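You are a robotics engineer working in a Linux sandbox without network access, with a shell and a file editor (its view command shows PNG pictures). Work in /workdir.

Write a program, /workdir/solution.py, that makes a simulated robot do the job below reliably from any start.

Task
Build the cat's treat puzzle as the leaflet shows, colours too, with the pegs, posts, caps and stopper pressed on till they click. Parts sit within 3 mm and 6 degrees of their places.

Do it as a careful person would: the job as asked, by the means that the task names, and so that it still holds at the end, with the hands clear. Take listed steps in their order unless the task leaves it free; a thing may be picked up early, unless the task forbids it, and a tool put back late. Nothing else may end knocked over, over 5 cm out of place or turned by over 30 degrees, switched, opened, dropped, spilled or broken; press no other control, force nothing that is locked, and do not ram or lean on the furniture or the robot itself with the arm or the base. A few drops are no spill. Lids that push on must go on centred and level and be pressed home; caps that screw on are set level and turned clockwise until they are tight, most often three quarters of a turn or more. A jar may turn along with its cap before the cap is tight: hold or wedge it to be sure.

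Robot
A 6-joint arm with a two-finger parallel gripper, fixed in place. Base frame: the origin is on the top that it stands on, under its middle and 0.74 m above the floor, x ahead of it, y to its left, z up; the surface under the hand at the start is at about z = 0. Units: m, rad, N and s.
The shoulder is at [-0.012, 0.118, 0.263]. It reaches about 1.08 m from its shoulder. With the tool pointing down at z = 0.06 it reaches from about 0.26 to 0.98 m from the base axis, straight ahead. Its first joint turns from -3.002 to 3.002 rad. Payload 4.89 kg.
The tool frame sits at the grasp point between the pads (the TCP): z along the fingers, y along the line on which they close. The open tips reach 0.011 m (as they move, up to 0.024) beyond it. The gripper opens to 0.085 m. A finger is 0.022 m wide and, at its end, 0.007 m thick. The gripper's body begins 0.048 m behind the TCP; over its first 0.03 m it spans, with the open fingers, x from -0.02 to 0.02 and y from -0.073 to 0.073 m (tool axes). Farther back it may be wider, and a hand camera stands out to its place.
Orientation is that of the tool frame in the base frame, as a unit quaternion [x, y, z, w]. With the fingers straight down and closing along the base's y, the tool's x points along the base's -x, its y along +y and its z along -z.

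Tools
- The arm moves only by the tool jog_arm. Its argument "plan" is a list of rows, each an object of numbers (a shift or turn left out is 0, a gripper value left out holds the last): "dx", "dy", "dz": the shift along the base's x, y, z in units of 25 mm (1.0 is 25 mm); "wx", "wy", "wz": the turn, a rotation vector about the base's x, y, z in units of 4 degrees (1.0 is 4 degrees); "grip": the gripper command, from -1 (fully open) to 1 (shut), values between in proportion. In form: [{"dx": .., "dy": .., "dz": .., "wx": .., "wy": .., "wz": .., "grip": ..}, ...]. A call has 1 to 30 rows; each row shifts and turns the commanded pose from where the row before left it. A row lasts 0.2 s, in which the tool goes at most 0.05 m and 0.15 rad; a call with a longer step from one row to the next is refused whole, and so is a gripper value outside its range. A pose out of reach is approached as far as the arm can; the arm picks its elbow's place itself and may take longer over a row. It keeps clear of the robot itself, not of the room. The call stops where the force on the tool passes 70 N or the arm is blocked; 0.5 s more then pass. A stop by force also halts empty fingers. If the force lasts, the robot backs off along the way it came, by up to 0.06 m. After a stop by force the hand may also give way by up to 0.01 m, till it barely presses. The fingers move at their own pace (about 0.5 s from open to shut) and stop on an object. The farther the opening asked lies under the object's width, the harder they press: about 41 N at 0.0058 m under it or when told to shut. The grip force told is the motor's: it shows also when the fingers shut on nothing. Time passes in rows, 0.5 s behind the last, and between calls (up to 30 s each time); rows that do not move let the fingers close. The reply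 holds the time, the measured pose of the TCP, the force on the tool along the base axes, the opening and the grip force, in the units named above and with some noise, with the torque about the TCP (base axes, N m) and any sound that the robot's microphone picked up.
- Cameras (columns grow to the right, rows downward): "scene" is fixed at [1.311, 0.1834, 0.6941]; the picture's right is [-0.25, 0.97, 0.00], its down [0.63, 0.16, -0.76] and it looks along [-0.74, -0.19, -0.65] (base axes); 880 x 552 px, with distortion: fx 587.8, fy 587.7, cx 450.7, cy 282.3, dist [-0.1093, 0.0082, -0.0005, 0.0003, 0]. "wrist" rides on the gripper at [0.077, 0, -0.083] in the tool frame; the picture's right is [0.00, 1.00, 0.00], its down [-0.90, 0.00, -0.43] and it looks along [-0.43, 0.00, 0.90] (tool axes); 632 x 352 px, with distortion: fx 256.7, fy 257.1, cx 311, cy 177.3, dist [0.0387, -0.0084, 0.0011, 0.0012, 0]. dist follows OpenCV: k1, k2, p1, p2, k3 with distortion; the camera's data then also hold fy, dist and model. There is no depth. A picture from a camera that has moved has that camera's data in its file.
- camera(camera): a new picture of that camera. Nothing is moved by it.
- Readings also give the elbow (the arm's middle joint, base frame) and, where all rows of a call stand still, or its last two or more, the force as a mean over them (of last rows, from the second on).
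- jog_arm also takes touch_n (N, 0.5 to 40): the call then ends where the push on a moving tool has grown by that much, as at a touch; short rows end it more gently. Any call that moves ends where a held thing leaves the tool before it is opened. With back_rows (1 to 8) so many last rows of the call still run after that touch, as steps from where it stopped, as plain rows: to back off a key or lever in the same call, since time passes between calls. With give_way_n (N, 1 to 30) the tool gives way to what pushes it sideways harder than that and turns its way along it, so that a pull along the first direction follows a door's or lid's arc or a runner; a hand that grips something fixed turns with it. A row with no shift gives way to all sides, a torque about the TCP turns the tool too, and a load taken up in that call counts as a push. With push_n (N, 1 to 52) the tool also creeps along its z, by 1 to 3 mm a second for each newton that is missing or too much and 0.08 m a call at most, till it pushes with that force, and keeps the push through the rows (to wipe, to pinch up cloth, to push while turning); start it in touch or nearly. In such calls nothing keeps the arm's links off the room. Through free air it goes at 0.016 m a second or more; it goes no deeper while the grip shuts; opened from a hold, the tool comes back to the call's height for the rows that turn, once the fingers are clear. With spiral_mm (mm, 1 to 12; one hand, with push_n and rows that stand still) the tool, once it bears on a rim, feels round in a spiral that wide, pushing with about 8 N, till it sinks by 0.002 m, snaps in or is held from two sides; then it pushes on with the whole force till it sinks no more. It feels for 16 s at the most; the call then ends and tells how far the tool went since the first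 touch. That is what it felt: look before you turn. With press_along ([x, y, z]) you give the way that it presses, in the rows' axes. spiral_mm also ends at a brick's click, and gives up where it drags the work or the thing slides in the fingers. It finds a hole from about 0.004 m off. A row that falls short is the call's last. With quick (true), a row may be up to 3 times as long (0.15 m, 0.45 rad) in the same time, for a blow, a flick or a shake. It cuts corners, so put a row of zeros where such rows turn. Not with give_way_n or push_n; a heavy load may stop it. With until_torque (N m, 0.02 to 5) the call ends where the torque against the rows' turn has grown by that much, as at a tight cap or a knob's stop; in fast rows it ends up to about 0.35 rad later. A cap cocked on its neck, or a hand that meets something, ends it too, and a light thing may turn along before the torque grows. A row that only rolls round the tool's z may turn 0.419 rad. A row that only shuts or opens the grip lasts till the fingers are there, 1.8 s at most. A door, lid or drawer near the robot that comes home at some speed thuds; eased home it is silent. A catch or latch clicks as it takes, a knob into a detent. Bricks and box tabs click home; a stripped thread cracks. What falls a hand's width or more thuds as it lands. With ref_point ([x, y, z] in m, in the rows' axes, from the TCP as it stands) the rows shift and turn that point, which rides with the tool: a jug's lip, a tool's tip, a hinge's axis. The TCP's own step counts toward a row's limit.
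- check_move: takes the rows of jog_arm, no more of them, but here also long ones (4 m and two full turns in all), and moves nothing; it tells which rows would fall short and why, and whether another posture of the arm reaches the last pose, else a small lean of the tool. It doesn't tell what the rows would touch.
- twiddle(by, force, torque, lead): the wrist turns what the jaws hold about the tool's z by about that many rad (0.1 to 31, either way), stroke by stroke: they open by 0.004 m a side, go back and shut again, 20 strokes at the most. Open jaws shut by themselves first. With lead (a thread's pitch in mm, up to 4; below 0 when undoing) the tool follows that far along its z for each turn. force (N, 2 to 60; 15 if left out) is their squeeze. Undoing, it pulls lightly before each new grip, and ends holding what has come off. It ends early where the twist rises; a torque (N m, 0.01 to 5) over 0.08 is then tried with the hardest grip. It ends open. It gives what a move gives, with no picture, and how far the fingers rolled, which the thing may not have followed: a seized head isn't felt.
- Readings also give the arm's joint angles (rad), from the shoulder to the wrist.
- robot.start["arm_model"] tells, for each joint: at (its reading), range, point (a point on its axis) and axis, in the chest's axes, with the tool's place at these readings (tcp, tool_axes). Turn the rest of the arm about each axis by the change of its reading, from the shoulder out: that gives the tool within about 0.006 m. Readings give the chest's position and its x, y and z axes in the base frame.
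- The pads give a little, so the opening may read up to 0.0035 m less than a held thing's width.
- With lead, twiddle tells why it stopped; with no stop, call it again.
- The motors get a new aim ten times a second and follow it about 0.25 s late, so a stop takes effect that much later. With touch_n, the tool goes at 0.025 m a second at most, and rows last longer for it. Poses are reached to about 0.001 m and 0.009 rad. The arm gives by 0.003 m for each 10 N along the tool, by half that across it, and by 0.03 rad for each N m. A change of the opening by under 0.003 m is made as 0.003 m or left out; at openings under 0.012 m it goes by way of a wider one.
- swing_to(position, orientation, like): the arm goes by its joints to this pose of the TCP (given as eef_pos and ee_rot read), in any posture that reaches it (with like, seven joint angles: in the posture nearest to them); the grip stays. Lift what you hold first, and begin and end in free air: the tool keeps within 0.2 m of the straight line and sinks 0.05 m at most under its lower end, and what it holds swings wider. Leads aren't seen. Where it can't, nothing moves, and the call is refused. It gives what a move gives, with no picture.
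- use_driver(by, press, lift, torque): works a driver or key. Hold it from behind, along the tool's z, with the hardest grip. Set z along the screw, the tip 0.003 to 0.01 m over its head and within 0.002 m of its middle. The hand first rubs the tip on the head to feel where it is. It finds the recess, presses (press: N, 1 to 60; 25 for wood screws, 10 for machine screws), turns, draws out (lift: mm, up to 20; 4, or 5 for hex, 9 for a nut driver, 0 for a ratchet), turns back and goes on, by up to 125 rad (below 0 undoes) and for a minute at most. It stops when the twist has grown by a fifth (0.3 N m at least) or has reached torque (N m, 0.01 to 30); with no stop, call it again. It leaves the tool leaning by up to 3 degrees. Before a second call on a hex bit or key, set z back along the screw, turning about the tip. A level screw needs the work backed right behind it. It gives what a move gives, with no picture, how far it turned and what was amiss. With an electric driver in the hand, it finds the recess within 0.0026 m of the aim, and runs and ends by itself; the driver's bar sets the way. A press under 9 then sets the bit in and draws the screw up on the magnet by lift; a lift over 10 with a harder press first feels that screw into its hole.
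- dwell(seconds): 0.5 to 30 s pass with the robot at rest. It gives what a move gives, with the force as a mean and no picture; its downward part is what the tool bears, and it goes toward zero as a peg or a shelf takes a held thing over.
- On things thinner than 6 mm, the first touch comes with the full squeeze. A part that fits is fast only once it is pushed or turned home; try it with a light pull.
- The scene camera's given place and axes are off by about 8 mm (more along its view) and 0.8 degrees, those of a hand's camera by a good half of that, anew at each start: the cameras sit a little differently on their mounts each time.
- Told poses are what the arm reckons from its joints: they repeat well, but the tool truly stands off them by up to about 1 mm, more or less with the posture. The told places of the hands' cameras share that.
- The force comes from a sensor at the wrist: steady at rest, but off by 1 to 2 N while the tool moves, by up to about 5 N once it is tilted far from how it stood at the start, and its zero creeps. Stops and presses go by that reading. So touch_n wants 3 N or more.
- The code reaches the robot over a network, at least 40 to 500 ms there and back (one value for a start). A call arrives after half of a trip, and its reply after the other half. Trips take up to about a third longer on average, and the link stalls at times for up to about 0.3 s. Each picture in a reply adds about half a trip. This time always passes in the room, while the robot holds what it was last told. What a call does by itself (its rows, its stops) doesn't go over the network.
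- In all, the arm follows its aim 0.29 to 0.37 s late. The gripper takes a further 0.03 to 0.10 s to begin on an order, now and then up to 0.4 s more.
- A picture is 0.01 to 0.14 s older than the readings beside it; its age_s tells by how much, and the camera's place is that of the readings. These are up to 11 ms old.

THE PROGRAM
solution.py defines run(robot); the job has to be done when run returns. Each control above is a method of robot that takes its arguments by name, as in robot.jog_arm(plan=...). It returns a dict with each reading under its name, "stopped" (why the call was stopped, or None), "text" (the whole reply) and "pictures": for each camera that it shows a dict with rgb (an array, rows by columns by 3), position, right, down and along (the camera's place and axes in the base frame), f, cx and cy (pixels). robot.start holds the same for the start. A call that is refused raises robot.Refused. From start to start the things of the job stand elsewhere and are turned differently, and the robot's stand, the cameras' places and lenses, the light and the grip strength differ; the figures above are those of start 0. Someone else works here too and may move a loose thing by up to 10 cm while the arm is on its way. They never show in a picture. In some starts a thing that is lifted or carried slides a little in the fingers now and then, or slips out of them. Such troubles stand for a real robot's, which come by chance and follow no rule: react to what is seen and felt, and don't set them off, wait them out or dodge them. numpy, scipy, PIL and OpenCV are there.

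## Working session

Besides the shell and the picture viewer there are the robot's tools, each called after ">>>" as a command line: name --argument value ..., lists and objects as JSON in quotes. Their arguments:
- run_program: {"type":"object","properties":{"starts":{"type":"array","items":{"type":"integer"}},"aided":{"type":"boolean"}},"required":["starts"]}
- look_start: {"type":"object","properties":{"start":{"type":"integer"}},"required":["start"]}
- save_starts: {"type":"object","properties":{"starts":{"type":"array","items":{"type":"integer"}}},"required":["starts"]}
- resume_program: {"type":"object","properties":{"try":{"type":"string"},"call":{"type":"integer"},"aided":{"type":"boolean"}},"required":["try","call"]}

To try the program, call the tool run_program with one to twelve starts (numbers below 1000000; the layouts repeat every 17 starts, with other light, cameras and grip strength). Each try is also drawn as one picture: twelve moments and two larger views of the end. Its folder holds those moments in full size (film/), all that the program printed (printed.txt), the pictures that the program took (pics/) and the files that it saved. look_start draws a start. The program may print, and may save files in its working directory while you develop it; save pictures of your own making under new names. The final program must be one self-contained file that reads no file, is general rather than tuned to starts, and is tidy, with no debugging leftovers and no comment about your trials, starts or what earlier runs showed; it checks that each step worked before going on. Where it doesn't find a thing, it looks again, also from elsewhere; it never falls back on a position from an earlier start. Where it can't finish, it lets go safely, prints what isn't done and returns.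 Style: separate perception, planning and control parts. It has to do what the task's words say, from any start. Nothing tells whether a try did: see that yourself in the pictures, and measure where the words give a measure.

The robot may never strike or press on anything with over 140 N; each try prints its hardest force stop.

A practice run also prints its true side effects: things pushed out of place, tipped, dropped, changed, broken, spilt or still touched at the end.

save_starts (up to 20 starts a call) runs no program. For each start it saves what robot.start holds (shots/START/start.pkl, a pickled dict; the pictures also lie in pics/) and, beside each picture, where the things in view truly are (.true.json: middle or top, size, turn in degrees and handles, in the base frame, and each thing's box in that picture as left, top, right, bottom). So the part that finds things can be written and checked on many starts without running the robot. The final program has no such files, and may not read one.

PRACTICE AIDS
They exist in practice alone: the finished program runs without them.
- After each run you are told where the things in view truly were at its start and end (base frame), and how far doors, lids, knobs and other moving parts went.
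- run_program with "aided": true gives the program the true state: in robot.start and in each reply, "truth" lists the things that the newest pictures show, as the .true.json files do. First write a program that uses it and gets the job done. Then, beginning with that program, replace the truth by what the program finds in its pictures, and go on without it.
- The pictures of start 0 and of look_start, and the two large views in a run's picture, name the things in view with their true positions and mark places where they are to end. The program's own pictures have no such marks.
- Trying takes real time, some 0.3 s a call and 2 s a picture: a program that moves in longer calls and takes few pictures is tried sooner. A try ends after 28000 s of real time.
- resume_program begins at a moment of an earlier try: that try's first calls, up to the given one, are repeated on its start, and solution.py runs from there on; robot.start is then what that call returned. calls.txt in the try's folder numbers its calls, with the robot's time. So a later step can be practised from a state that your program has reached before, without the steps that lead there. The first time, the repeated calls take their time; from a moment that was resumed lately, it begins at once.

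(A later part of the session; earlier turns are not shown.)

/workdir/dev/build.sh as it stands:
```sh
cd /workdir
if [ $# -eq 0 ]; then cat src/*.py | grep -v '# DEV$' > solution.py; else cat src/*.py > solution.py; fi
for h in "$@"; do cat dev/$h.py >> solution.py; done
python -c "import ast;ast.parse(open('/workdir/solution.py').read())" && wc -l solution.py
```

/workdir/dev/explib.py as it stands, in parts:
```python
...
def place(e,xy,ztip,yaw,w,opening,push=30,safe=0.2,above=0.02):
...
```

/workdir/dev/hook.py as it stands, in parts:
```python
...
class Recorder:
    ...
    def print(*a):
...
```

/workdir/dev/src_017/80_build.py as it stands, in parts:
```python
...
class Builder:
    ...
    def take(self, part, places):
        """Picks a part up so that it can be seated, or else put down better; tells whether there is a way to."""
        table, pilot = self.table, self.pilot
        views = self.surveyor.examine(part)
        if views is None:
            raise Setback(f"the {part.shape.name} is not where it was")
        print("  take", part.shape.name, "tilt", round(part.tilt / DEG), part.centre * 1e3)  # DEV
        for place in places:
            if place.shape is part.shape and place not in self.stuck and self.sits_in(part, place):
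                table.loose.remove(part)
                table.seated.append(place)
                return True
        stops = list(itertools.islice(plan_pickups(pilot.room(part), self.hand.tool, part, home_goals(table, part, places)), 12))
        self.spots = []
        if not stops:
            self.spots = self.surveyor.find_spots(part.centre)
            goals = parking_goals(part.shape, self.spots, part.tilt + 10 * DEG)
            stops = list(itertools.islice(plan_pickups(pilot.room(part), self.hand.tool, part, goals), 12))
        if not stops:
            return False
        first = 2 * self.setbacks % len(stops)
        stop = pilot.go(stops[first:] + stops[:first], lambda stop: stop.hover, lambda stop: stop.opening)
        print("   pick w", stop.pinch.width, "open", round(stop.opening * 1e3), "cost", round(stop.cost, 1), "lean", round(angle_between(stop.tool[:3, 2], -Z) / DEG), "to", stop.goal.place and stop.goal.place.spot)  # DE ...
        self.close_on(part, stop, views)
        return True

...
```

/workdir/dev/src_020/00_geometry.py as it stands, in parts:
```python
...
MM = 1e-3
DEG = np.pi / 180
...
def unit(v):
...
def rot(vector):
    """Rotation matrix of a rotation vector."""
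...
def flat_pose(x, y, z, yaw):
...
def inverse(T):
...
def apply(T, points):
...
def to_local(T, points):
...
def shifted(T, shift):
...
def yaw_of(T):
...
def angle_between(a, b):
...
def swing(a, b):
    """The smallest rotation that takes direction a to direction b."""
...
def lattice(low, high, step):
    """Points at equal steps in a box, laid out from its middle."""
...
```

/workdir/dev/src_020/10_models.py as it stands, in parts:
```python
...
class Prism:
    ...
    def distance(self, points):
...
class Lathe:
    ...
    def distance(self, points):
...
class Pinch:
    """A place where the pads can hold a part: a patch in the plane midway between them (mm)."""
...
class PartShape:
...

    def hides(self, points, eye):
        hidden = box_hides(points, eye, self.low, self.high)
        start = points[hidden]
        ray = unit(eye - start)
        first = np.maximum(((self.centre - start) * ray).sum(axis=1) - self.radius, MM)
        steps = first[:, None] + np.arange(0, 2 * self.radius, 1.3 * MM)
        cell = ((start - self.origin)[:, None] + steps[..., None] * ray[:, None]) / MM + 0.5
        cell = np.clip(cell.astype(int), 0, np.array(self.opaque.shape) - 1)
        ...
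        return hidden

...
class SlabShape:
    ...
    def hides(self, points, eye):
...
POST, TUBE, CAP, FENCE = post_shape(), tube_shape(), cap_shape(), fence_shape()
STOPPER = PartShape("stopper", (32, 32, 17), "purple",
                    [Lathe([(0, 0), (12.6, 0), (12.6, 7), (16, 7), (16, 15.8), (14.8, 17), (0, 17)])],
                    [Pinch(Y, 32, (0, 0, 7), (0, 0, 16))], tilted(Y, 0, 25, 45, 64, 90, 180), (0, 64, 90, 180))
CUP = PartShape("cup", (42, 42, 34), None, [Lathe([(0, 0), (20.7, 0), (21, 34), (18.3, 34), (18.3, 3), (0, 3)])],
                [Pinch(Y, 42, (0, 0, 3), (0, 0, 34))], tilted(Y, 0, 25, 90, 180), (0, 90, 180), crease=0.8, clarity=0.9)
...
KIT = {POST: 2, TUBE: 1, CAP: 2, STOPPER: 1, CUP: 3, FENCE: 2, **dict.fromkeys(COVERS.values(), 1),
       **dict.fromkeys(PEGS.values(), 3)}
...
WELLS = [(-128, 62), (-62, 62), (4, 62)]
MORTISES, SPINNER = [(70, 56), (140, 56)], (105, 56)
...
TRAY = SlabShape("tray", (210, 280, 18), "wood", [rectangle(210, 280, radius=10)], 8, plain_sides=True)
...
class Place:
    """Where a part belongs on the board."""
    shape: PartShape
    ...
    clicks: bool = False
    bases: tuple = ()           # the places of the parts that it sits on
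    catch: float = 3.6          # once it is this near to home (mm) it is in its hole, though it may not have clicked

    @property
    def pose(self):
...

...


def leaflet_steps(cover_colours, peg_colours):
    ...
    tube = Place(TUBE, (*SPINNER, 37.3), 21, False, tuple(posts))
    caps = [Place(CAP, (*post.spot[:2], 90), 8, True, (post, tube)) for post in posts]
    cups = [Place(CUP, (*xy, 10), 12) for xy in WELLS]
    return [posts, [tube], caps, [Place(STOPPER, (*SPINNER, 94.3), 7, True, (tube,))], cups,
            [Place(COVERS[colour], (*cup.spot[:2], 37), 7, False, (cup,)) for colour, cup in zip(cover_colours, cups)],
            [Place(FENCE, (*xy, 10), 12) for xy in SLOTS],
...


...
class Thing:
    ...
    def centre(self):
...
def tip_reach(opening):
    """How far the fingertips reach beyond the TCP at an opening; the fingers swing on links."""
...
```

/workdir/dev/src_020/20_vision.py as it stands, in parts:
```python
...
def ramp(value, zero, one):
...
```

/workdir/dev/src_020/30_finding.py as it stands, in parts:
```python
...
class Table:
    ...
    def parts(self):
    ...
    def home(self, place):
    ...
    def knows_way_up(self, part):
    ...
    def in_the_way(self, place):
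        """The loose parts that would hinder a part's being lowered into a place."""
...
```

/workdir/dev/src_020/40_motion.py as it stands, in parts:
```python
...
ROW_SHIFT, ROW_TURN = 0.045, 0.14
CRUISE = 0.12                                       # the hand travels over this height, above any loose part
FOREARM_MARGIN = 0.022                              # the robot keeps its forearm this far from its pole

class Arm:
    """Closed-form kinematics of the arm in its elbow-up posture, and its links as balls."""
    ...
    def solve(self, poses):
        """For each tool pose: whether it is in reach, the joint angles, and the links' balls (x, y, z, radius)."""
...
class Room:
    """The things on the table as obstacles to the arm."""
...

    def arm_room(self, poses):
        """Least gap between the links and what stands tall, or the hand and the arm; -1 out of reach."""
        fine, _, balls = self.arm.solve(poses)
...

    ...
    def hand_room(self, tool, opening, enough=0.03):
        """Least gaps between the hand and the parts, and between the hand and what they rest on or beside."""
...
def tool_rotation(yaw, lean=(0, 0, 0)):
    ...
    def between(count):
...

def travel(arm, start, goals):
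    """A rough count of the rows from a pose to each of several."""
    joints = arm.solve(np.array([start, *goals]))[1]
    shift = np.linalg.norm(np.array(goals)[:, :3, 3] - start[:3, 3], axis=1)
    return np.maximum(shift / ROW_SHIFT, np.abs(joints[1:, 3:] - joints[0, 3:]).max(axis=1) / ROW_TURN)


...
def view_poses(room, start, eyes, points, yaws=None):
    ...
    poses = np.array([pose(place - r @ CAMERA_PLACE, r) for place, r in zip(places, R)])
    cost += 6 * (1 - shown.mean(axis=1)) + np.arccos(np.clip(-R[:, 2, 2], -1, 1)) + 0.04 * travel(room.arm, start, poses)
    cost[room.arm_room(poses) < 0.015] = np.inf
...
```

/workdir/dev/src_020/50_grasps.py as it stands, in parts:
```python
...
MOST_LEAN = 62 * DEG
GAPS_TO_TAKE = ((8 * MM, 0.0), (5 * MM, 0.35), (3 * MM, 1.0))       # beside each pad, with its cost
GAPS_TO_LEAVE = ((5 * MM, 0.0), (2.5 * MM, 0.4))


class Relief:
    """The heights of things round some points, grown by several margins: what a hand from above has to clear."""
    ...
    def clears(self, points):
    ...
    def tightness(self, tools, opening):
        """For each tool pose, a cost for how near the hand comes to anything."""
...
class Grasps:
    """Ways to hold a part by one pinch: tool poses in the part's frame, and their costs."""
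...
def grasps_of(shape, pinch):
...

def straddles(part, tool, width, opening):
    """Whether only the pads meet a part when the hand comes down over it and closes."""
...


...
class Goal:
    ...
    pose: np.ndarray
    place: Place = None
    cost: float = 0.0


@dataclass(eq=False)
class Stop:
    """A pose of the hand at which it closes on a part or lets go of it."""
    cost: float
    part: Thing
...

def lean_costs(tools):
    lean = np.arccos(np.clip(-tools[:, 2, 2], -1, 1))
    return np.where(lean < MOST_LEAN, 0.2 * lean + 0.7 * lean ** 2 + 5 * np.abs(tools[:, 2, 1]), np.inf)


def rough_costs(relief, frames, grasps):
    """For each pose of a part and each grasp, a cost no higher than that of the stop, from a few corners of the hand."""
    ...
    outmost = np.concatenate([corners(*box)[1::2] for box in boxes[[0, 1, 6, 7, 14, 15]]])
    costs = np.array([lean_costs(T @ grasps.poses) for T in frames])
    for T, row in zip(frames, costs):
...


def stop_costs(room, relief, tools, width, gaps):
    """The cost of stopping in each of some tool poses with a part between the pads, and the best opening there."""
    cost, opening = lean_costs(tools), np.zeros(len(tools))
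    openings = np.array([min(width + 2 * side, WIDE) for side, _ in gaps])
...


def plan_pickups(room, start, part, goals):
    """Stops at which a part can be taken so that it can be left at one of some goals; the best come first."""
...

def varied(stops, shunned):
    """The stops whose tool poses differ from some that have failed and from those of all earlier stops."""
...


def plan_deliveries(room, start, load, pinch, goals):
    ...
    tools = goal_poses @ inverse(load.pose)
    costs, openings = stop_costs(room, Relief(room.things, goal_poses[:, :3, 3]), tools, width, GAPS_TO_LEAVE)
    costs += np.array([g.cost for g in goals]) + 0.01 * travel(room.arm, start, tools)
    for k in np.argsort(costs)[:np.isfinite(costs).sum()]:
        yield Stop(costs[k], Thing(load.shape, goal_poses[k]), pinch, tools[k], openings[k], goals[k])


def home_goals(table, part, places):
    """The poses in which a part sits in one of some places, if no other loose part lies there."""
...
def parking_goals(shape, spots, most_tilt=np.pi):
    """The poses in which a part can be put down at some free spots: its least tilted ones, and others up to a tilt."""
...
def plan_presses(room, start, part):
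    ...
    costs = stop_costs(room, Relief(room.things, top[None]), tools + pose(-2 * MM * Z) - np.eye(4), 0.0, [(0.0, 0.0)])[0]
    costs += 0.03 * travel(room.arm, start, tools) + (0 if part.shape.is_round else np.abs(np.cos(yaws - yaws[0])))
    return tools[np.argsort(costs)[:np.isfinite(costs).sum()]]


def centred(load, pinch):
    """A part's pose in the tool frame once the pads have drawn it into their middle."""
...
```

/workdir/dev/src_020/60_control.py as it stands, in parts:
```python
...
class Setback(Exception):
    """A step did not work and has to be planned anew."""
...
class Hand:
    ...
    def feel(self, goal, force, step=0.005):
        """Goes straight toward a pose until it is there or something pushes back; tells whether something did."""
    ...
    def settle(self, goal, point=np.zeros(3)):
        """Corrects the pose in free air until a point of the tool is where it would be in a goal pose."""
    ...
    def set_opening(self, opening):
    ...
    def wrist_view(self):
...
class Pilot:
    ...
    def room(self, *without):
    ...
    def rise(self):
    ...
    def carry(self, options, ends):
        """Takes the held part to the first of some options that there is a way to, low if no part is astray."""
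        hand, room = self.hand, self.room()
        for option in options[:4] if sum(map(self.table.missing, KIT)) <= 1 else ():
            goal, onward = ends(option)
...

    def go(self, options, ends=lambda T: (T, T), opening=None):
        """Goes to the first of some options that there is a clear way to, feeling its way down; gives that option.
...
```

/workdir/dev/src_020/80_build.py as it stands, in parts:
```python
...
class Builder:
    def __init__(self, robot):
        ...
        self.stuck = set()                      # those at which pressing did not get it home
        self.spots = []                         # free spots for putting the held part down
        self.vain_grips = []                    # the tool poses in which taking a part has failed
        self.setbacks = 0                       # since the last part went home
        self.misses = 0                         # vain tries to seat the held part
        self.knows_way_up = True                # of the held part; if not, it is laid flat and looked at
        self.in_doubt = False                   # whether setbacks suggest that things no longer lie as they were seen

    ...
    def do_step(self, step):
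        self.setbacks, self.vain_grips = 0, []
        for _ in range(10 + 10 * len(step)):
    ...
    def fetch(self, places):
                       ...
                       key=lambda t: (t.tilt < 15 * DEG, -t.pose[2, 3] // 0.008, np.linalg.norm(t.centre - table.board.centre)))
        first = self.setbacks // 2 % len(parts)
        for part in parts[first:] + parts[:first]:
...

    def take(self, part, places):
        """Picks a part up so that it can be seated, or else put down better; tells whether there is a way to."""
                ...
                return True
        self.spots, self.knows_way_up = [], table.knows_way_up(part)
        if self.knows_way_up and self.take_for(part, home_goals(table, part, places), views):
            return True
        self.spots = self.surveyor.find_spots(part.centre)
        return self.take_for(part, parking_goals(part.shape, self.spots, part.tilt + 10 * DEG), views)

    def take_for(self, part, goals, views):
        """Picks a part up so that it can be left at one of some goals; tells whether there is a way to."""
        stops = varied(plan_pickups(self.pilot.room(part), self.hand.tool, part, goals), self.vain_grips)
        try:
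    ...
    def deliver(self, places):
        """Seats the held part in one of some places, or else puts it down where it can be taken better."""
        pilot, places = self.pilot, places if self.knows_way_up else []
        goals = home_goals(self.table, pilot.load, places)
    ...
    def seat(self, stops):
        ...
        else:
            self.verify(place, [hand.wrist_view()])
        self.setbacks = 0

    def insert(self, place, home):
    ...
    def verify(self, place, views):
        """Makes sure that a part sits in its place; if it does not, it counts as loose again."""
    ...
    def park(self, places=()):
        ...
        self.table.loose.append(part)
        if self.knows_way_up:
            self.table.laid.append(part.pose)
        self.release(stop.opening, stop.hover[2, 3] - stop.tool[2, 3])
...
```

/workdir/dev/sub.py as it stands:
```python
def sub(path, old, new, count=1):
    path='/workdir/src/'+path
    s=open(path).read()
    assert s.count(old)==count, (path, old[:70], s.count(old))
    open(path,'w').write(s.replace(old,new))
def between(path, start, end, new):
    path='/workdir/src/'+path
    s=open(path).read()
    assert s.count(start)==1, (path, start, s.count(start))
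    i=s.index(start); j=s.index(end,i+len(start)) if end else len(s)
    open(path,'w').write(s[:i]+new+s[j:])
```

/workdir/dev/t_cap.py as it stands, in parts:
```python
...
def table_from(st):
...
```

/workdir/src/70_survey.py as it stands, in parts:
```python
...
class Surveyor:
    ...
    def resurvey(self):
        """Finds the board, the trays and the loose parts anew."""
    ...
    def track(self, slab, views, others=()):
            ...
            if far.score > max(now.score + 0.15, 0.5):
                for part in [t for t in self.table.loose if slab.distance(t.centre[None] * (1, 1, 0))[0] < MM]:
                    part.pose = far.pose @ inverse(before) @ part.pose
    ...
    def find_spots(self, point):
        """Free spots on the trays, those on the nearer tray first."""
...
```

View /workdir/runs/020_start21/film.png

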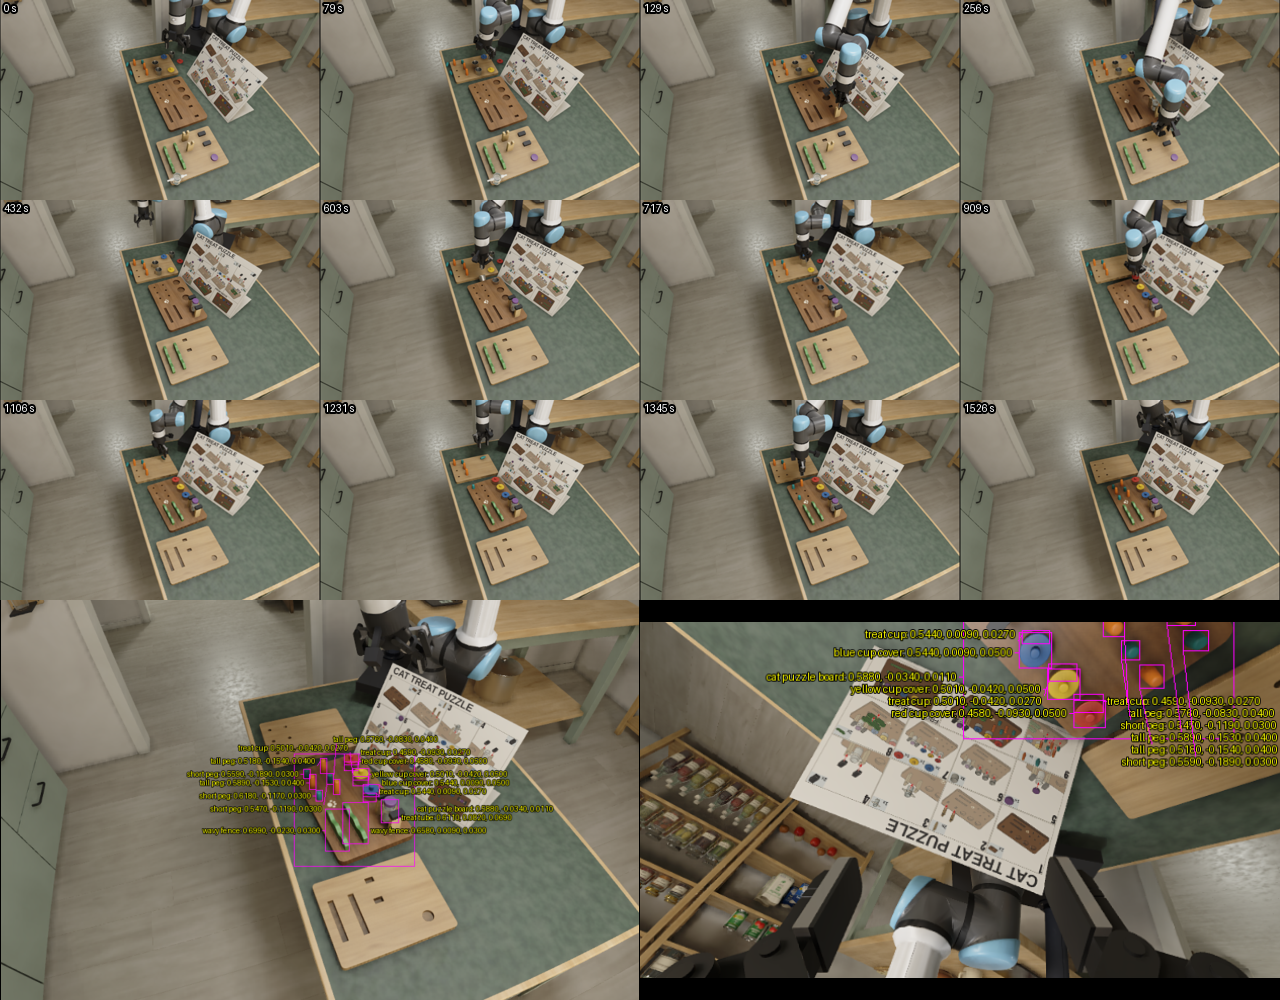

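```bash
cd /workdir && export OMP_NUM_THREADS=1 && cat > /tmp/e1.py <<'EOF'
exec(open('/workdir/dev/sub.py').read())
# lean limits
sub('10_models.py','''    catch: float = 3.6          # once it is this near to home (mm) it is in its hole, though it may not have clicked
''','''    catch: float = 3.6          # once it is this near to home (mm) it is in its hole, though it may not have clicked
    lean: float = 62            # how far the hand may lean as it sets the part in, degrees
''')
sub('10_models.py','''    caps = [Place(CAP, (*post.spot[:2], 90), 8, True, (post, tube)) for post in posts]
    cups = [Place(CUP, (*xy, 10), 12) for xy in WELLS]
    return [posts, [tube], caps, [Place(STOPPER, (*SPINNER, 94.3), 7, True, (tube,))], cups,
''','''    caps = [Place(CAP, (*post.spot[:2], 90), 8, True, (post, tube), lean=23) for post in posts]
    cups = [Place(CUP, (*xy, 10), 12, lean=42) for xy in WELLS]
    return [posts, [tube], caps, [Place(STOPPER, (*SPINNER, 94.3), 7, True, (tube,), lean=32)], cups,
''')
sub('50_grasps.py','''    place: Place = None
    cost: float = 0.0

''','''    place: Place = None
    cost: float = 0.0

    @property
    def most_lean(self):
        return self.place.lean * DEG if self.place else MOST_LEAN

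''')
sub('50_grasps.py','''def lean_costs(tools):
    lean = np.arccos(np.clip(-tools[:, 2, 2], -1, 1))
    return np.where(lean < MOST_LEAN, ''','''def lean_costs(tools, most_lean):
    lean = np.arccos(np.clip(-tools[:, 2, 2], -1, 1))
    return np.where(lean < most_lean, ''')
sub('50_grasps.py','def rough_costs(relief, frames, grasps):','def rough_costs(relief, frames, grasps, most_lean=MOST_LEAN):')
sub('50_grasps.py','lean_costs(T @ grasps.poses) for','lean_costs(T @ grasps.poses, most_lean) for')
sub('50_grasps.py','def stop_costs(room, relief, tools, width, gaps):','def stop_costs(room, relief, tools, width, gaps, most_lean=MOST_LEAN):')
sub('50_grasps.py','cost, opening = lean_costs(tools), np.zeros','cost, opening = lean_costs(tools, most_lean), np.zeros')
between('50_grasps.py','def plan_pickups(','def varied(','''def plan_pickups(room, start, part, goals, repertoire=usual_grasps):
    """Stops at which a part can be taken so that it can be left at one of some goals; the best come first."""
    if not goals:
        return
    goal_poses, goal_costs, most_lean = np.array([g.pose for g in goals]), np.array([g.cost for g in goals]), goals[0].most_lean
    here, there = Relief(room.things, part.centre[None]), Relief(room.things, goal_poses[:, :3, 3])
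    frame = part.pose
    if part.shape.is_round and 3 * DEG < part.tilt < 177 * DEG:
        frame = pose(frame[:3, 3], swing(frame[:3, 1], np.cross(Z, frame[:3, 2])) @ frame[:3, :3])
        frame = part.pose @ flat_pose(0, 0, 0, yaw_of(inverse(part.pose) @ frame))
    frames = frame @ np.array(part.shape.spins[:None if repertoire is usual_grasps else 1])
    batches, onward = [], {}
    for grasps in repertoire(Thing(part.shape, frame)):
        bound = grasps.costs + rough_costs(here, frames, grasps)
        usable, onward[grasps] = np.isfinite(bound).any(axis=0), np.zeros(len(grasps.costs))
        if usable.any():
            leaving = rough_costs(there, goal_poses, Grasps(grasps.pinch, grasps.poses[usable], None), most_lean)
            onward[grasps][usable] = (leaving + goal_costs[:, None]).min(axis=0)
        bound += onward[grasps]
        order = np.argsort(bound, axis=None)[:min(np.isfinite(bound).sum(), 40000)]
        batches += [(bound.flat[order[k]], grasps, np.unravel_index(order[k:k + 400], bound.shape))
                    for k in range(0, len(order), 400)]
    found = []
    for bound, grasps, (spins, picks) in sorted(batches, key=lambda batch: batch[0]) + [(np.inf, None, (None, None))]:
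        while found and found[0].cost <= bound + 0.3:
            stop = found.pop(0)
            if straddles(stop.part, stop.tool, stop.pinch.width * MM, stop.opening):
                yield stop
        if grasps is None:
            return
        width, tools = grasps.pinch.width * MM, frames[spins] @ grasps.poses[picks]
        costs, openings = stop_costs(room, here, tools, width, GAPS_TO_TAKE)
        costs += grasps.costs[picks] + trip_costs(room, start, tools) + np.where(costs < Relief.COSTS[1], 0, np.inf)
        cheapest = np.argsort(costs + onward[grasps][picks])[:np.isfinite(costs).sum()]
        cheapest = cheapest[np.sort(np.unique(picks[cheapest], return_index=True)[1])[:20]]
        for k in cheapest:
            ends = goal_poses @ grasps.poses[picks[k]]
            leaving = stop_costs(room, there, ends, width, GAPS_TO_LEAVE, most_lean)[0]
            leaving += goal_costs + trip_costs(room, tools[k], ends) + np.where(leaving < Relief.COSTS[1], 0, np.inf)
            if np.isfinite(leaving).any():
                found.append(Stop(costs[k] + leaving.min(), Thing(part.shape, frames[spins[k]]), grasps.pinch, tools[k],
                                  openings[k], goals[leaving.argmin()]))
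        found.sort(key=lambda stop: stop.cost)


''')
sub('50_grasps.py','''    costs, openings = stop_costs(room, Relief(room.things, goal_poses[:, :3, 3]), tools, width, GAPS_TO_LEAVE)
    costs += np.array([g.cost for g in goals]) + 0.01 * travel(room.arm, start, tools)
''','''    relief = Relief(room.things, goal_poses[:, :3, 3])
    costs, openings = stop_costs(room, relief, tools, width, GAPS_TO_LEAVE, goals[0].most_lean + 5 * DEG)
    costs += np.array([g.cost for g in goals]) + trip_costs(room, start, tools)
''')
sub('50_grasps.py','costs += 0.03 * travel(room.arm, start, tools) + (0','costs += trip_costs(room, start, tools, 0.03) + (0')
sub('50_grasps.py','''def straddles(part''','''def usual_grasps(part):
    return [grasps_of(part.shape, pinch) for pinch in part.shape.pinches]


def pad_touches(points, tips):
    """Where each of the two pads first meets some points (in tool axes) as they close with their tips at some places."""
    covered = (np.abs(points[:, 0] - tips[:, :1]) < 12.5 * MM) & (points[:, 2] < tips[:, 2:] + 1.5 * MM)
    for side in (1, -1):
        outward = np.where(covered, side * points[:, 1], -1)
        touching = (outward > outward.max(axis=1, keepdims=True) - 0.8 * MM).astype(np.float32)
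        yield touching @ points / touching.sum(axis=1, keepdims=True)


def makeshift_grasps(part):
    """Ways to hold a part as it lies by any two opposite corners, edges or faces: for where no usual grasp has room."""
    shape, holds = part.shape, {}
    surface = shape.surface[np.linspace(0, len(shape.surface) - 1, 2500).astype(int)]
    for yaw, lean in itertools.product(range(0, 180, 10), range(-45, 46, 15)):
        R = part.pose[:3, :3].T @ tool_rotation(yaw * DEG) @ rot(Y * lean * DEG)
        points = (surface @ R).astype(np.float32)
        low, high = points.min(axis=0) * (1, 0, 1), points.max(axis=0) * (1, 0, 1)
        tips = lattice(low + np.array([-8, 0, 3]) * MM, np.minimum(high + (8 * MM, 0, 3 * MM), low + (1, 0, 0.04)), shape.radius / 13)
        one, other = pad_touches(points, tips.astype(np.float32))
        middle, width = (one + other) / 2, one[:, 1] - other[:, 1]
        skew = np.linalg.norm((one - other)[:, ::2], axis=1) / np.maximum(width, MM)
        inset = np.min([(11 * MM - np.abs(p[:, 0] - tips[:, 0]), tips[:, 2] - p[:, 2]) for p in (one, other)], axis=(0, 1))
        lever = np.linalg.norm((apply(part.pose, middle @ R.T) - part.centre)[:, :2], axis=1)
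        costs = 6 * skew + 3 * ramp(inset, 8 * MM, 2 * MM) + 60 * lever + abs(lean * DEG)
        for k in np.flatnonzero((skew < 0.3) & (inset > 2.8 * MM) & (width > 8 * MM) & (width < 0.07)):
            for way in (1, -1):
                key = (yaw, way, round(width[k] / MM), round(middle[k, 1] / MM))
                pinch = Pinch(way * R[:, 1], key[2], *[R @ middle[k] / MM] * 2)
                origin = R @ (tips[k] + (0, middle[k, 1], -tip_reach(width[k])))
                holds.setdefault(key, (pinch, []))[1].append((pose(origin, R * (way, way, 1)), costs[k]))
    return [Grasps(pinch, *map(np.array, zip(*options))) for pinch, options in holds.values()]


def straddles(part''')
# sweep cost
sub('40_motion.py','''def travel(arm, start, goals):
    """A rough count of the rows from a pose to each of several."""
    joints = arm.solve(np.array([start, *goals]))[1]
    shift = np.linalg.norm(np.array(goals)[:, :3, 3] - start[:3, 3], axis=1)
    return np.maximum(shift / ROW_SHIFT, np.abs(joints[1:, 3:] - joints[0, 3:]).max(axis=1) / ROW_TURN)
''','''def trip_costs(room, start, goals, per_row=0.01):
    """Costs of going from a pose to each of several: for the rows that it takes, and for shoving the leaflet."""
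    joints = room.arm.solve(np.array([start, *goals]))[1]
    shift = np.linalg.norm(np.array(goals)[:, :3, 3] - start[:3, 3], axis=1)
    rows = np.maximum(shift / ROW_SHIFT, np.abs(joints[1:, 3:] - joints[0, 3:]).max(axis=1) / ROW_TURN)
    return per_row * rows + 7 * np.maximum(room.least_pan - joints[1:, 0], 0)
''')
sub('40_motion.py','''+ 0.04 * travel(room.arm, start, poses)''','''+ trip_costs(room, start, poses, 0.04)''')
sub('40_motion.py','''    def arm_room(self, poses):
''','''    @functools.cached_property
    def least_pan(self):
        """The first joint's angle at which the shoulder's housing, which sticks out to the arm's left, meets the leaflet."""
        points = np.concatenate([np.empty((0, 3))] + [apply(t.pose, t.shape.surface) for t in self.tall]) - self.arm.shoulder
        x, y, _ = points[(points[:, 2] > -HOUSING_RADIUS) & (np.hypot(*points[:, :2].T) < HOUSING_REACH)].T
        return (np.arctan2(y, x) + np.arctan2(HOUSING_RADIUS, np.hypot(x, y)) - np.pi / 2).max(initial=-np.pi)

    def arm_room(self, poses):
''')
sub('40_motion.py','''FOREARM_MARGIN = 0.022 ''','''HOUSING_RADIUS, HOUSING_REACH = 0.06, 0.207
FOREARM_MARGIN = 0.022 ''')
# low carry
sub('60_control.py','''there is a way to, low if no part is astray."""''','''there is a way to, if possible low."""''')
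sub('60_control.py','''options[:4] if sum(map(self.table.missing, KIT)) <= 1 else ():''','''options[:4]:''')
sub('80_build.py','''        return self.take_for(part, parking_goals(part.shape, self.spots, part.tilt + 10 * DEG), views)

    def take_for(self, part, goals, views):
''','''        goals = parking_goals(part.shape, self.spots, part.tilt + 10 * DEG)
        return self.take_for(part, goals, views) or self.setbacks > 0 and self.take_for(part, goals, views, makeshift_grasps)

    def take_for(self, part, goals, views, repertoire=usual_grasps):
''')
sub('80_build.py','self.hand.tool, part, goals), self.vain_grips)','self.hand.tool, part, goals, repertoire), self.vain_grips)')
EOF
python /tmp/e1.py && cat > /tmp/a4.py <<'EOF'
exec(open('/workdir/dev/t_cap.py').read().split("def cases")[0])
r0=pickle.load(open('shots/3/start.pkl','rb'));arm=Arm(r0['arm_model'],np.array(r0['chest position']))
for run_,name in (('020_start3','short peg'),('020_start111','cap'),('020_start9','cap')):
    S=pickle.load(open('runs/%s/states.pkl'%run_,'rb'))
    sts=[s for s in S if s['tag']=='after' and s['part'][0]==name and abs(s['part'][1][2,2])<.5 and s['part'][1][2,3]<.012]
    st=sts[-1];tb=table_from(st)
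    part=[t for t in tb.loose if np.allclose(t.pose,st['part'][1])][0];room=Room(arm,[t for t in tb.parts+tb.slabs if t is not part])
    tr=min(tb.trays,key=lambda t:np.linalg.norm(t.centre-part.centre))
    P=apply(tr.pose, lattice(TRAY.high * (-1, -1, 1) + (0.045, 0.045, 0), TRAY.high - (0.045, 0.045, 0), 0.01))
    rm=np.min([t.distance(P + 0.02 * Z) for t in tb.parts],axis=0);ch=[]
    for k in np.argsort(-rm):
        if rm[k]>.035 and all(np.linalg.norm(P[k]-q)>.05 for q in ch): ch.append(P[k])
    goals=parking_goals(part.shape,ch[:3],part.tilt+10*DEG)
    print(run_,st['call'],part.centre*1e3,len(goals))
    t0=time.time();G=makeshift_grasps(part);print('  groups',len(G),sum(len(g.costs) for g in G),'%.1fs'%(time.time()-t0))
    for rep in (usual_grasps,makeshift_grasps):
        t0=time.time();R=list(itertools.islice(varied(plan_pickups(room,st['tool'],part,goals,rep),[]),6))
        print('  ',rep.__name__,'%.0fs'%(time.time()-t0))
        for s in R: print('      %.1f'%s.cost,s.pinch.width,round(s.opening*1e3),'lean',round(angle_between(s.tool[:3,2],-Z)/DEG),'line',s.pinch.line,'at',np.array(s.pinch.low),'arm %.3f'%room.arm_room([s.tool])[0],np.array(room.hand_room(s.tool,s.opening))*1e3)
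EOF
python /tmp/a4.py
```

```text
020_start3 714 [  89.42 -317.11    9.27] 72
  groups 22 2826 1.0s
   usual_grasps 2s
   makeshift_grasps 1s
020_start111 269 [ 662.92 -400.52    9.43] 324
  groups 58 9428 1.5s
   usual_grasps 2s
   makeshift_grasps 2s
      6.8 38 54 lean 0 line [-0.   -0.97  0.23] at [ 3.12 -0.    6.43] arm 0.066 [15.17  3.38]
      6.9 38 54 lean 0 line [ 0.    0.97 -0.23] at [ 3.12 -0.    6.43] arm 0.066 [15.17  3.38]
      8.6 38 48 lean 15 line [-0.   -0.97  0.23] at [ 3.12 -0.    6.43] arm 0.071 [30.    2.19]
      8.7 38 48 lean 15 line [ 0.    0.97 -0.23] at [ 3.12 -0.    6.43] arm 0.071 [30.    2.19]
020_start9 142 [ 663.3  -398.52    9.41] 324
  groups 50 10908 1.6s
   usual_grasps 0s
      10.1 37 53 lean 50 line [0. 1. 0.] at [-9.5  0.   0. ] arm 0.022 [12.96  1.55]
   makeshift_grasps 2s
      7.0 38 54 lean 0 line [0.   0.98 0.21] at [-3.    0.    6.48] arm 0.071 [19.46  3.95]
      7.0 38 54 lean 0 line [-0.   -0.98 -0.21] at [-3.    0.    6.48] arm 0.071 [19.46  3.95]
      8.5 38 54 lean 15 line [0.   0.98 0.21] at [-3.    0.    6.48] arm 0.072 [30.    2.99]
      8.5 38 54 lean 15 line [-0.   -0.98 -0.21] at [-3.    0.    6.48] arm 0.072 [30.    2.99]
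```

```bash
cd /workdir && export OMP_NUM_THREADS=1 && cat > /tmp/a5.py <<'EOF'
exec(open('/workdir/dev/t_cap.py').read().split("def cases")[0])
r0=pickle.load(open('shots/3/start.pkl','rb'));arm=Arm(r0['arm_model'],np.array(r0['chest position']))
S=pickle.load(open('runs/020_start3/states.pkl','rb'))
st=[s for s in S if s['tag']=='after'][-1];tb=table_from(st)
part=tb.loose[0];room=Room(arm,[t for t in tb.parts+tb.slabs if t is not part])
here=Relief(room.things,part.centre[None])
for g in makeshift_grasps(part):
    tools=part.pose@g.poses;w=g.pinch.width*MM
    ar=room.arm_room(tools);sh=here.tightness(tools,w);op=np.maximum(sh,here.tightness(tools,w+.006))
    c,o=stop_costs(room,here,tools,w,GAPS_TO_TAKE)
    print(g.pinch.width,g.pinch.line,np.array(g.pinch.low),len(tools),'arm',(ar>.004).sum(),'hand',(sh<6).sum(),(op<6).sum(),'both',((ar>.004)&(op<6)).sum(),np.sort(c)[:2], sorted(set(np.round([angle_between(T[:3,2],-Z)/DEG for T in tools[ar>.004]]))))
EOF
python /tmp/a5.py
```

```text
30 [ 0.34  0.62 -0.71] [ 0.57  1.32 25.56] 6 arm 0 hand 0 0 both 0 [inf inf] []
30 [-0.34 -0.62  0.71] [ 0.57  1.32 25.56] 6 arm 0 hand 0 0 both 0 [inf inf] []
39 [ 0.2   0.37 -0.91] [-0.42 -0.65 19.95] 163 arm 0 hand 0 0 both 0 [inf inf] []
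39 [-0.2  -0.37  0.91] [-0.42 -0.65 19.95] 163 arm 0 hand 0 0 both 0 [inf inf] []
40 [ 0.12  0.23 -0.97] [-0.41 -0.64 19.97] 242 arm 0 hand 0 0 both 0 [inf inf] []
40 [-0.12 -0.23  0.97] [-0.41 -0.64 19.97] 242 arm 0 hand 0 0 both 0 [inf inf] []
40 [ 0.04  0.07 -1.  ] [-0.15 -0.16 20.  ] 287 arm 0 hand 0 0 both 0 [inf inf] []
40 [-0.04 -0.07  1.  ] [-0.15 -0.16 20.  ] 287 arm 0 hand 0 0 both 0 [inf inf] []
40 [-0.04 -0.08 -1.  ] [ 0.07  0.42 20.  ] 280 arm 0 hand 3 3 both 0 [inf inf] []
40 [0.04 0.08 1.  ] [ 0.07  0.42 20.  ] 280 arm 0 hand 2 2 both 0 [inf inf] []
40 [-0.13 -0.23 -0.97] [ 0.35  0.66 19.97] 225 arm 0 hand 13 12 both 0 [inf inf] []
40 [0.13 0.23 0.97] [ 0.35  0.66 19.97] 225 arm 56 hand 9 8 both 1 [inf inf] [np.float64(30.0), np.float64(45.0)]
39 [-0.2  -0.37 -0.91] [ 0.47  0.57 20.  ] 159 arm 0 hand 12 12 both 0 [inf inf] []
39 [0.2  0.37 0.91] [ 0.47  0.57 20.  ] 159 arm 44 hand 7 7 both 0 [7.56 7.57] [np.float64(30.0), np.float64(45.0)]
31 [-0.28 -0.5  -0.82] [-0.67 -1.17 25.47] 5 arm 0 hand 0 0 both 0 [inf inf] []
31 [0.28 0.5  0.82] [-0.67 -1.17 25.47] 5 arm 0 hand 0 0 both 0 [inf inf] []
30 [-0.34 -0.62 -0.71] [-0.61 -1.36 25.58] 5 arm 0 hand 0 0 both 0 [inf inf] []
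30 [0.34 0.62 0.71] [-0.61 -1.36 25.58] 5 arm 0 hand 0 0 both 0 [inf inf] []
19 [-0.48 -0.87 -0.09] [ 0.09 -0.1  18.44] 15 arm 0 hand 0 0 both 0 [inf inf] []
19 [0.48 0.87 0.09] [ 0.09 -0.1  18.44] 15 arm 0 hand 0 0 both 0 [inf inf] []
19 [-0.48 -0.87  0.09] [-0.08  0.11 18.66] 26 arm 12 hand 0 0 both 0 [inf inf] [np.float64(15.0), np.float64(30.0)]
19 [ 0.48  0.87 -0.09] [-0.08  0.11 18.66] 26 arm 12 hand 0 0 both 0 [inf inf] [np.float64(15.0), np.float64(30.0)]
```

```bash
cd /workdir && export OMP_NUM_THREADS=1 && cat > /tmp/e2.py <<'EOF'
exec(open('/workdir/dev/sub.py').read())
sub('50_grasps.py','''    for yaw, lean in itertools.product(range(0, 180, 10), range(-45, 46, 15)):
        R = part.pose[:3, :3].T @ tool_rotation(yaw * DEG) @ rot(Y * lean * DEG)
''','''    level = part.pose[:3, np.abs(part.pose[2, :3]).argmin()]
    for yaw, lean in itertools.product(range(0, 180, 10), range(-45, 46, 15)):
        R = part.pose[:3, :3].T @ tool_rotation(np.arctan2(level[1], level[0]) + yaw * DEG) @ rot(Y * lean * DEG)
''')
sub('50_grasps.py','''def centred(load''','''def plan_shoves(room, start, tray, part):
    """Pairs of tool poses between which the shut fingertips push a tray away from a part beside it; the best come first."""
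    beside = to_local(tray.pose, part.centre)
    axis = (np.abs(beside) - TRAY.high)[:2].argmax()
    out, along = tray.pose[:3, axis] * np.sign(beside[axis]), tray.pose[:3, 1 - axis]
    rest = [t for t in room.things if t is not tray]
    around = Relief([t for t in rest if t is not part and not tray.bears(t)], tray.centre[None])
    if not around.clears(apply(tray.pose, TRAY.surface * (1, 1, 0.4)) - 1.3 * SHOVE * out).all():
        return []
    ways, costs = [], []
    for aside, clear, turn, lean in itertools.product(range(-40, 41, 10), (16, 20, 26), range(4), range(-30, 31, 15)):
        R = tool_rotation(yaw_of(tray.pose) + turn * np.pi / 2) @ rot(Y * lean * DEG)
        edge = tray.centre + out * TRAY.high[axis] + along * aside * MM - R[:, 2] * tip_reach(0)
        ways.append((pose(edge + out * clear * MM, R), pose(edge + out * (11 * MM - SHOVE), R)))
        costs.append(0.04 * abs(aside))
    ways = np.array(ways)
    for tools, things in ((ways[:, 0], room.things), (ways[:, 1], rest)):
        costs = costs + stop_costs(room, Relief(things, tools[:, :3, 3]), tools, 0.0, [(0.0, 0.0)])[0] + trip_costs(room, start, tools)
    return ways[np.argsort(costs)[:np.isfinite(costs).sum()]]


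def centred(load''')
sub('50_grasps.py','''GAPS_TO_LEAVE = ((5 * MM, 0.0), (2.5 * MM, 0.4))
''','''GAPS_TO_LEAVE = ((5 * MM, 0.0), (2.5 * MM, 0.4))
SHOVE = 0.02                                                         # how far a tray is pushed to make room
''')
sub('10_models.py','''    def hides(self, points, eye):
        return self.shape.hides(to_local(self.pose, points), to_local(self.pose, eye))
''','''    def hides(self, points, eye):
        return self.shape.hides(to_local(self.pose, points), to_local(self.pose, eye))

    def bears(self, other):
        return self.distance(other.centre[None] * (1, 1, 0))[0] < MM
''')
sub('70_survey.py','if slab.distance(t.centre[None] * (1, 1, 0))[0] < MM]:','if slab.bears(t)]:')
between('80_build.py','''        first = self.setbacks // 2 % len(parts)''','''    def take(self, part, places):''','''        first, neighbours = self.setbacks // 2 % len(parts), self.neighbours(parts, places)
        blockers = [t for place in places for t in table.in_the_way(place) if t not in parts]
        if self.take_any(blockers + neighbours * (self.parkings % 5 == 4), []) \\
                or self.take_any(parts[first:] + parts[:first], places) \\
                or any(self.shove(tray, part) for tray in table.trays for part in parts if part in table.loose) \\
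                or self.take_any(neighbours, []):
            return True
        raise Setback("no part can be taken as things lie")

    def neighbours(self, parts, places):
        """The other loose parts that lie nearest to some parts or places."""
        points = [t.centre for t in parts] + [self.table.home(place).centre for place in places]
        distances = {t: t.distance(np.array(points)).min() for t in self.table.loose if t not in parts}
        return [t for t in sorted(distances, key=distances.get) if distances[t] < 0.1][:3]

    def shove(self, tray, part):
        """Pushes a tray a little away from a part that lies close beside it; tells whether there is a way to."""
        hand, pilot = self.hand, self.pilot
        if self.shoves > 1 or tray.bears(part) or part.distance(apply(tray.pose, TRAY.surface)).min() > 0.025:
            return False
        pilot.rise()
        hand.set_opening(0)
        try:
            start, end = pilot.go(plan_shoves(pilot.room(), hand.tool, tray, part), lambda way: (shifted(way[0], 0.03 * Z), way[1]))
        except NoWay:
            return False
        hand.settle(shifted(start, 0.03 * Z))
        if hand.feel(start, 4):
            raise Setback("the fingers did not get down beside the tray")
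        self.shoves += 1
        hand.feel(end, 25, 3 * MM)
        print("   shoved", (hand.tool - start)[:3, 3] * 1e3, (end - start)[:3, 3] * 1e3, hand.force - hand.idle_force)  # DEV
        hand.feel(shifted(hand.tool, unit((start - end)[:3, 3]) * 5 * MM), 25)
        self.surveyor.resurvey()
        return True

    def take_any(self, parts, places):
        return any(part in self.table.loose and self.take(part, places) for part in parts)

''')
sub('80_build.py','''        return self.take_for(part, goals, views) or self.setbacks > 0 and self.take_for(part, goals, views, makeshift_grasps)
''','''        return self.take_for(part, goals, views) or self.take_for(part, goals, views, makeshift_grasps)
''')
sub('80_build.py','''        self.misses = 0   ''','''        self.parkings = 0                       # likewise
        self.shoves = 0
        self.misses = 0   ''')
sub('80_build.py','''        self.setbacks, self.vain_grips = 0, []''','''        self.setbacks, self.parkings, self.vain_grips = 0, 0, []''')
sub('80_build.py','''            self.verify(place, [hand.wrist_view()])
        self.setbacks = 0
''','''            self.verify(place, [hand.wrist_view()])
        self.setbacks = self.parkings = 0
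''')
sub('80_build.py','''        self.spots = []
        return True
''','''        self.spots = []
        self.parkings += 1
        return True
''')
EOF
python /tmp/e2.py && python /tmp/a4.py && cat >> /tmp/a4.py <<'EOF'
    t0=time.time();full=Room(arm,tb.parts+tb.slabs);W=plan_shoves(full,st['tool'],tr,part);print('   shoves',len(W),'%.1fs'%(time.time()-t0),part.distance(apply(tr.pose, TRAY.surface)).min())
    for a,b in W[:3]: print('      ',a[:3,3]*1e3,b[:3,3]*1e3,a[:3,2],a[:3,0],full.arm_room([a,b]))
    if len(W):
        tr.pose=shifted(tr.pose,unit((W[0][1]-W[0][0])[:3,3])*SHOVE)
        todo=[p for p in tb.places if p.shape is part.shape and p not in tb.seated]
        for gs in (home_goals(tb,part,todo),goals):
          for s in list(itertools.islice(varied(plan_pickups(room,st['tool'],part,gs),[]),2)): print('   after   %.1f'%s.cost,s.pinch.width,round(s.opening*1e3),'lean',round(angle_between(s.tool[:3,2],-Z)/DEG),'arm %.3f'%room.arm_room([s.tool])[0],np.array(room.hand_room(s.tool,s.opening))*1e3,bool(s.goal.place))
EOF
python /tmp/a4.py | grep -A9 shoves | grep -v "line\|groups\|grasps"
```

```text
020_start3 714 [  89.42 -317.11    9.27] 72
  groups 18 4082 0.9s
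   usual_grasps 2s
   makeshift_grasps 1s
      15.2 40 56 lean 30 line [0.   0.34 0.94] at [ 0.05  0.67 19.94] arm 0.009 [30.    2.35]
020_start111 269 [ 662.92 -400.52    9.43] 324
  groups 46 12806 1.5s
   usual_grasps 2s
   makeshift_grasps 2s
      8.5 38 54 lean 0 line [-0.   -0.98  0.17] at [ 2.04 -0.    6.5 ] arm 0.067 [12.41  1.12]
      8.6 38 54 lean 0 line [ 0.    0.98 -0.17] at [ 2.04 -0.    6.5 ] arm 0.067 [12.41  1.12]
      8.9 38 48 lean 0 line [-0.   -0.94  0.34] at [ 2.1  -0.    6.56] arm 0.068 [22.53  1.84]
      9.0 38 48 lean 0 line [ 0.    0.94 -0.34] at [ 2.1  -0.    6.56] arm 0.068 [22.53  1.84]
020_start9 142 [ 663.3  -398.52    9.41] 324
  groups 50 12982 1.5s
   usual_grasps 0s
      10.1 37 53 lean 50 line [0. 1. 0.] at [-9.5  0.   0. ] arm 0.022 [12.96  1.55]
   makeshift_grasps 2s
      7.0 38 54 lean 0 line [0.   0.98 0.17] at [-2.3   0.    6.54] arm 0.070 [16.67  2.67]
      7.0 38 54 lean 0 line [-0.   -0.98 -0.17] at [-2.3   0.    6.54] arm 0.070 [16.67  2.67]
      9.8 38 54 lean 15 line [0.   0.98 0.17] at [-2.3   0.    6.54] arm 0.072 [28.13  1.96]
      9.8 38 54 lean 15 line [-0.   -0.98 -0.17] at [-2.3   0.    6.54] arm 0.072 [28.13  1.96]
   shoves 81 0.1s 0.006860746536403894
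       [ 171.54 -314.56   31.92] [ 171.62 -349.56   31.92] [-0.    0.26 -0.97] [-0.    0.97  0.26] [0.05 0.05]
       [ 161.54 -314.58   31.92] [ 161.62 -349.58   31.92] [-0.    0.26 -0.97] [-0.    0.97  0.26] [0.04 0.05]
       [ 171.55 -320.56   31.92] [ 171.62 -349.56   31.92] [-0.    0.26 -0.97] [-0.    0.97  0.26] [0.05 0.05]
   after   8.0 18 28 lean 40 arm 0.036 [30.    2.37] True
   after   8.1 18 28 lean 40 arm 0.036 [30.    2.37] True
   after   8.9 18 28 lean 10 arm 0.006 [30.    4.84] False
   after   9.1 18 28 lean 10 arm 0.006 [30.    4.84] False
020_start111 269 [ 662.92 -400.52    9.43] 324
--
   shoves 51 0.2s 0.009044092334192138
       [ 666.16 -438.26   32.61] [ 691.15 -439.09   32.62] [ 0.  0. -1.] [ 1.   -0.03  0.  ] [0.08 0.08]
       [ 666.16 -438.26   32.61] [ 691.15 -439.09   32.62] [ 0.  0. -1.] [-1.    0.03  0.  ] [0.08 0.08]
       [ 665.83 -448.25   32.62] [ 690.82 -449.08   32.62] [ 0.  0. -1.] [ 1.   -0.03  0.  ] [0.08 0.08]
   after   11.1 37 47 lean 0 arm 0.067 [7.46 5.37] False
   after   11.2 37 47 lean 0 arm 0.067 [7.46 5.37] False
020_start9 142 [ 663.3  -398.52    9.41] 324
--
   shoves 22 0.2s 0.009073962522805965
       [ 665.26 -436.85   32.55] [ 690.25 -437.68   32.55] [ 0.  0. -1.] [-1.    0.03  0.  ] [0.08 0.08]
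       [ 665.26 -436.85   32.55] [ 690.25 -437.68   32.55] [ 0.  0. -1.] [ 1.   -0.03  0.  ] [0.08 0.08]
       [ 664.93 -446.84   32.55] [ 689.92 -447.67   32.55] [ 0.  0. -1.] [-1.    0.03  0.  ] [0.08 0.08]
   after   8.1 37 53 lean 15 arm 0.069 [26.06  4.62] False
   after   8.1 37 53 lean 15 arm 0.069 [26.06  4.62] False
```

```bash
cd /workdir && export OMP_NUM_THREADS=1 && cat > /tmp/e3.py <<'EOF'
exec(open('/workdir/dev/sub.py').read())
sub('80_build.py','''                or self.take_any(neighbours, []):''','''                or self.take_any(blockers + parts, [], makeshift_grasps) or self.take_any(neighbours, []):''')
sub('80_build.py','''    def take_any(self, parts, places):
        return any(part in self.table.loose and self.take(part, places) for part in parts)
''','''    def take_any(self, parts, places, repertoire=usual_grasps):
        return any(part in self.table.loose and self.take(part, places, repertoire) for part in parts)
''')
sub('80_build.py','def take(self, part, places):','def take(self, part, places, repertoire):')
sub('80_build.py','''        self.spots, self.knows_way_up = [], table.knows_way_up(part)
        if self.knows_way_up and self.take_for(part, home_goals(table, part, places), views):
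            return True
        self.spots = self.surveyor.find_spots(part.centre)
        goals = parking_goals(part.shape, self.spots, part.tilt + 10 * DEG)
        return self.take_for(part, goals, views) or self.take_for(part, goals, views, makeshift_grasps)

    def take_for(self, part, goals, views, repertoire=usual_grasps):
''','''        self.spots, self.sure_hold = [], table.knows_way_up(part) and repertoire is usual_grasps
        if self.sure_hold and self.take_for(part, home_goals(table, part, places), views, repertoire):
            return True
        self.spots = self.surveyor.find_spots(part.centre)
        return self.take_for(part, parking_goals(part.shape, self.spots, part.tilt + 10 * DEG), views, repertoire)

    def take_for(self, part, goals, views, repertoire):
''')
sub('80_build.py','''        self.knows_way_up = True                # of the held part; if not, it is laid flat and looked at''',
'''        self.sure_hold = True                   # whether it is known how the held part sits; if not, it is put down''')
sub('80_build.py','places if self.knows_way_up else []','places if self.sure_hold else []')
sub('80_build.py','''        if self.knows_way_up:
            self.table.laid''','''        if self.sure_hold:
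            self.table.laid''')
EOF
python /tmp/e3.py && sh dev/build.sh && python dev/lint.py; sh dev/build.sh hook; cp -r src dev/src_021
```

```text
2774 solution.py
undefined []
attrs []
unused ['run']
long [(422, 138), (432, 136), (440, 138), (449, 141), (1820, 148), (1822, 136), (2342, 136)]
2858 solution.py
```

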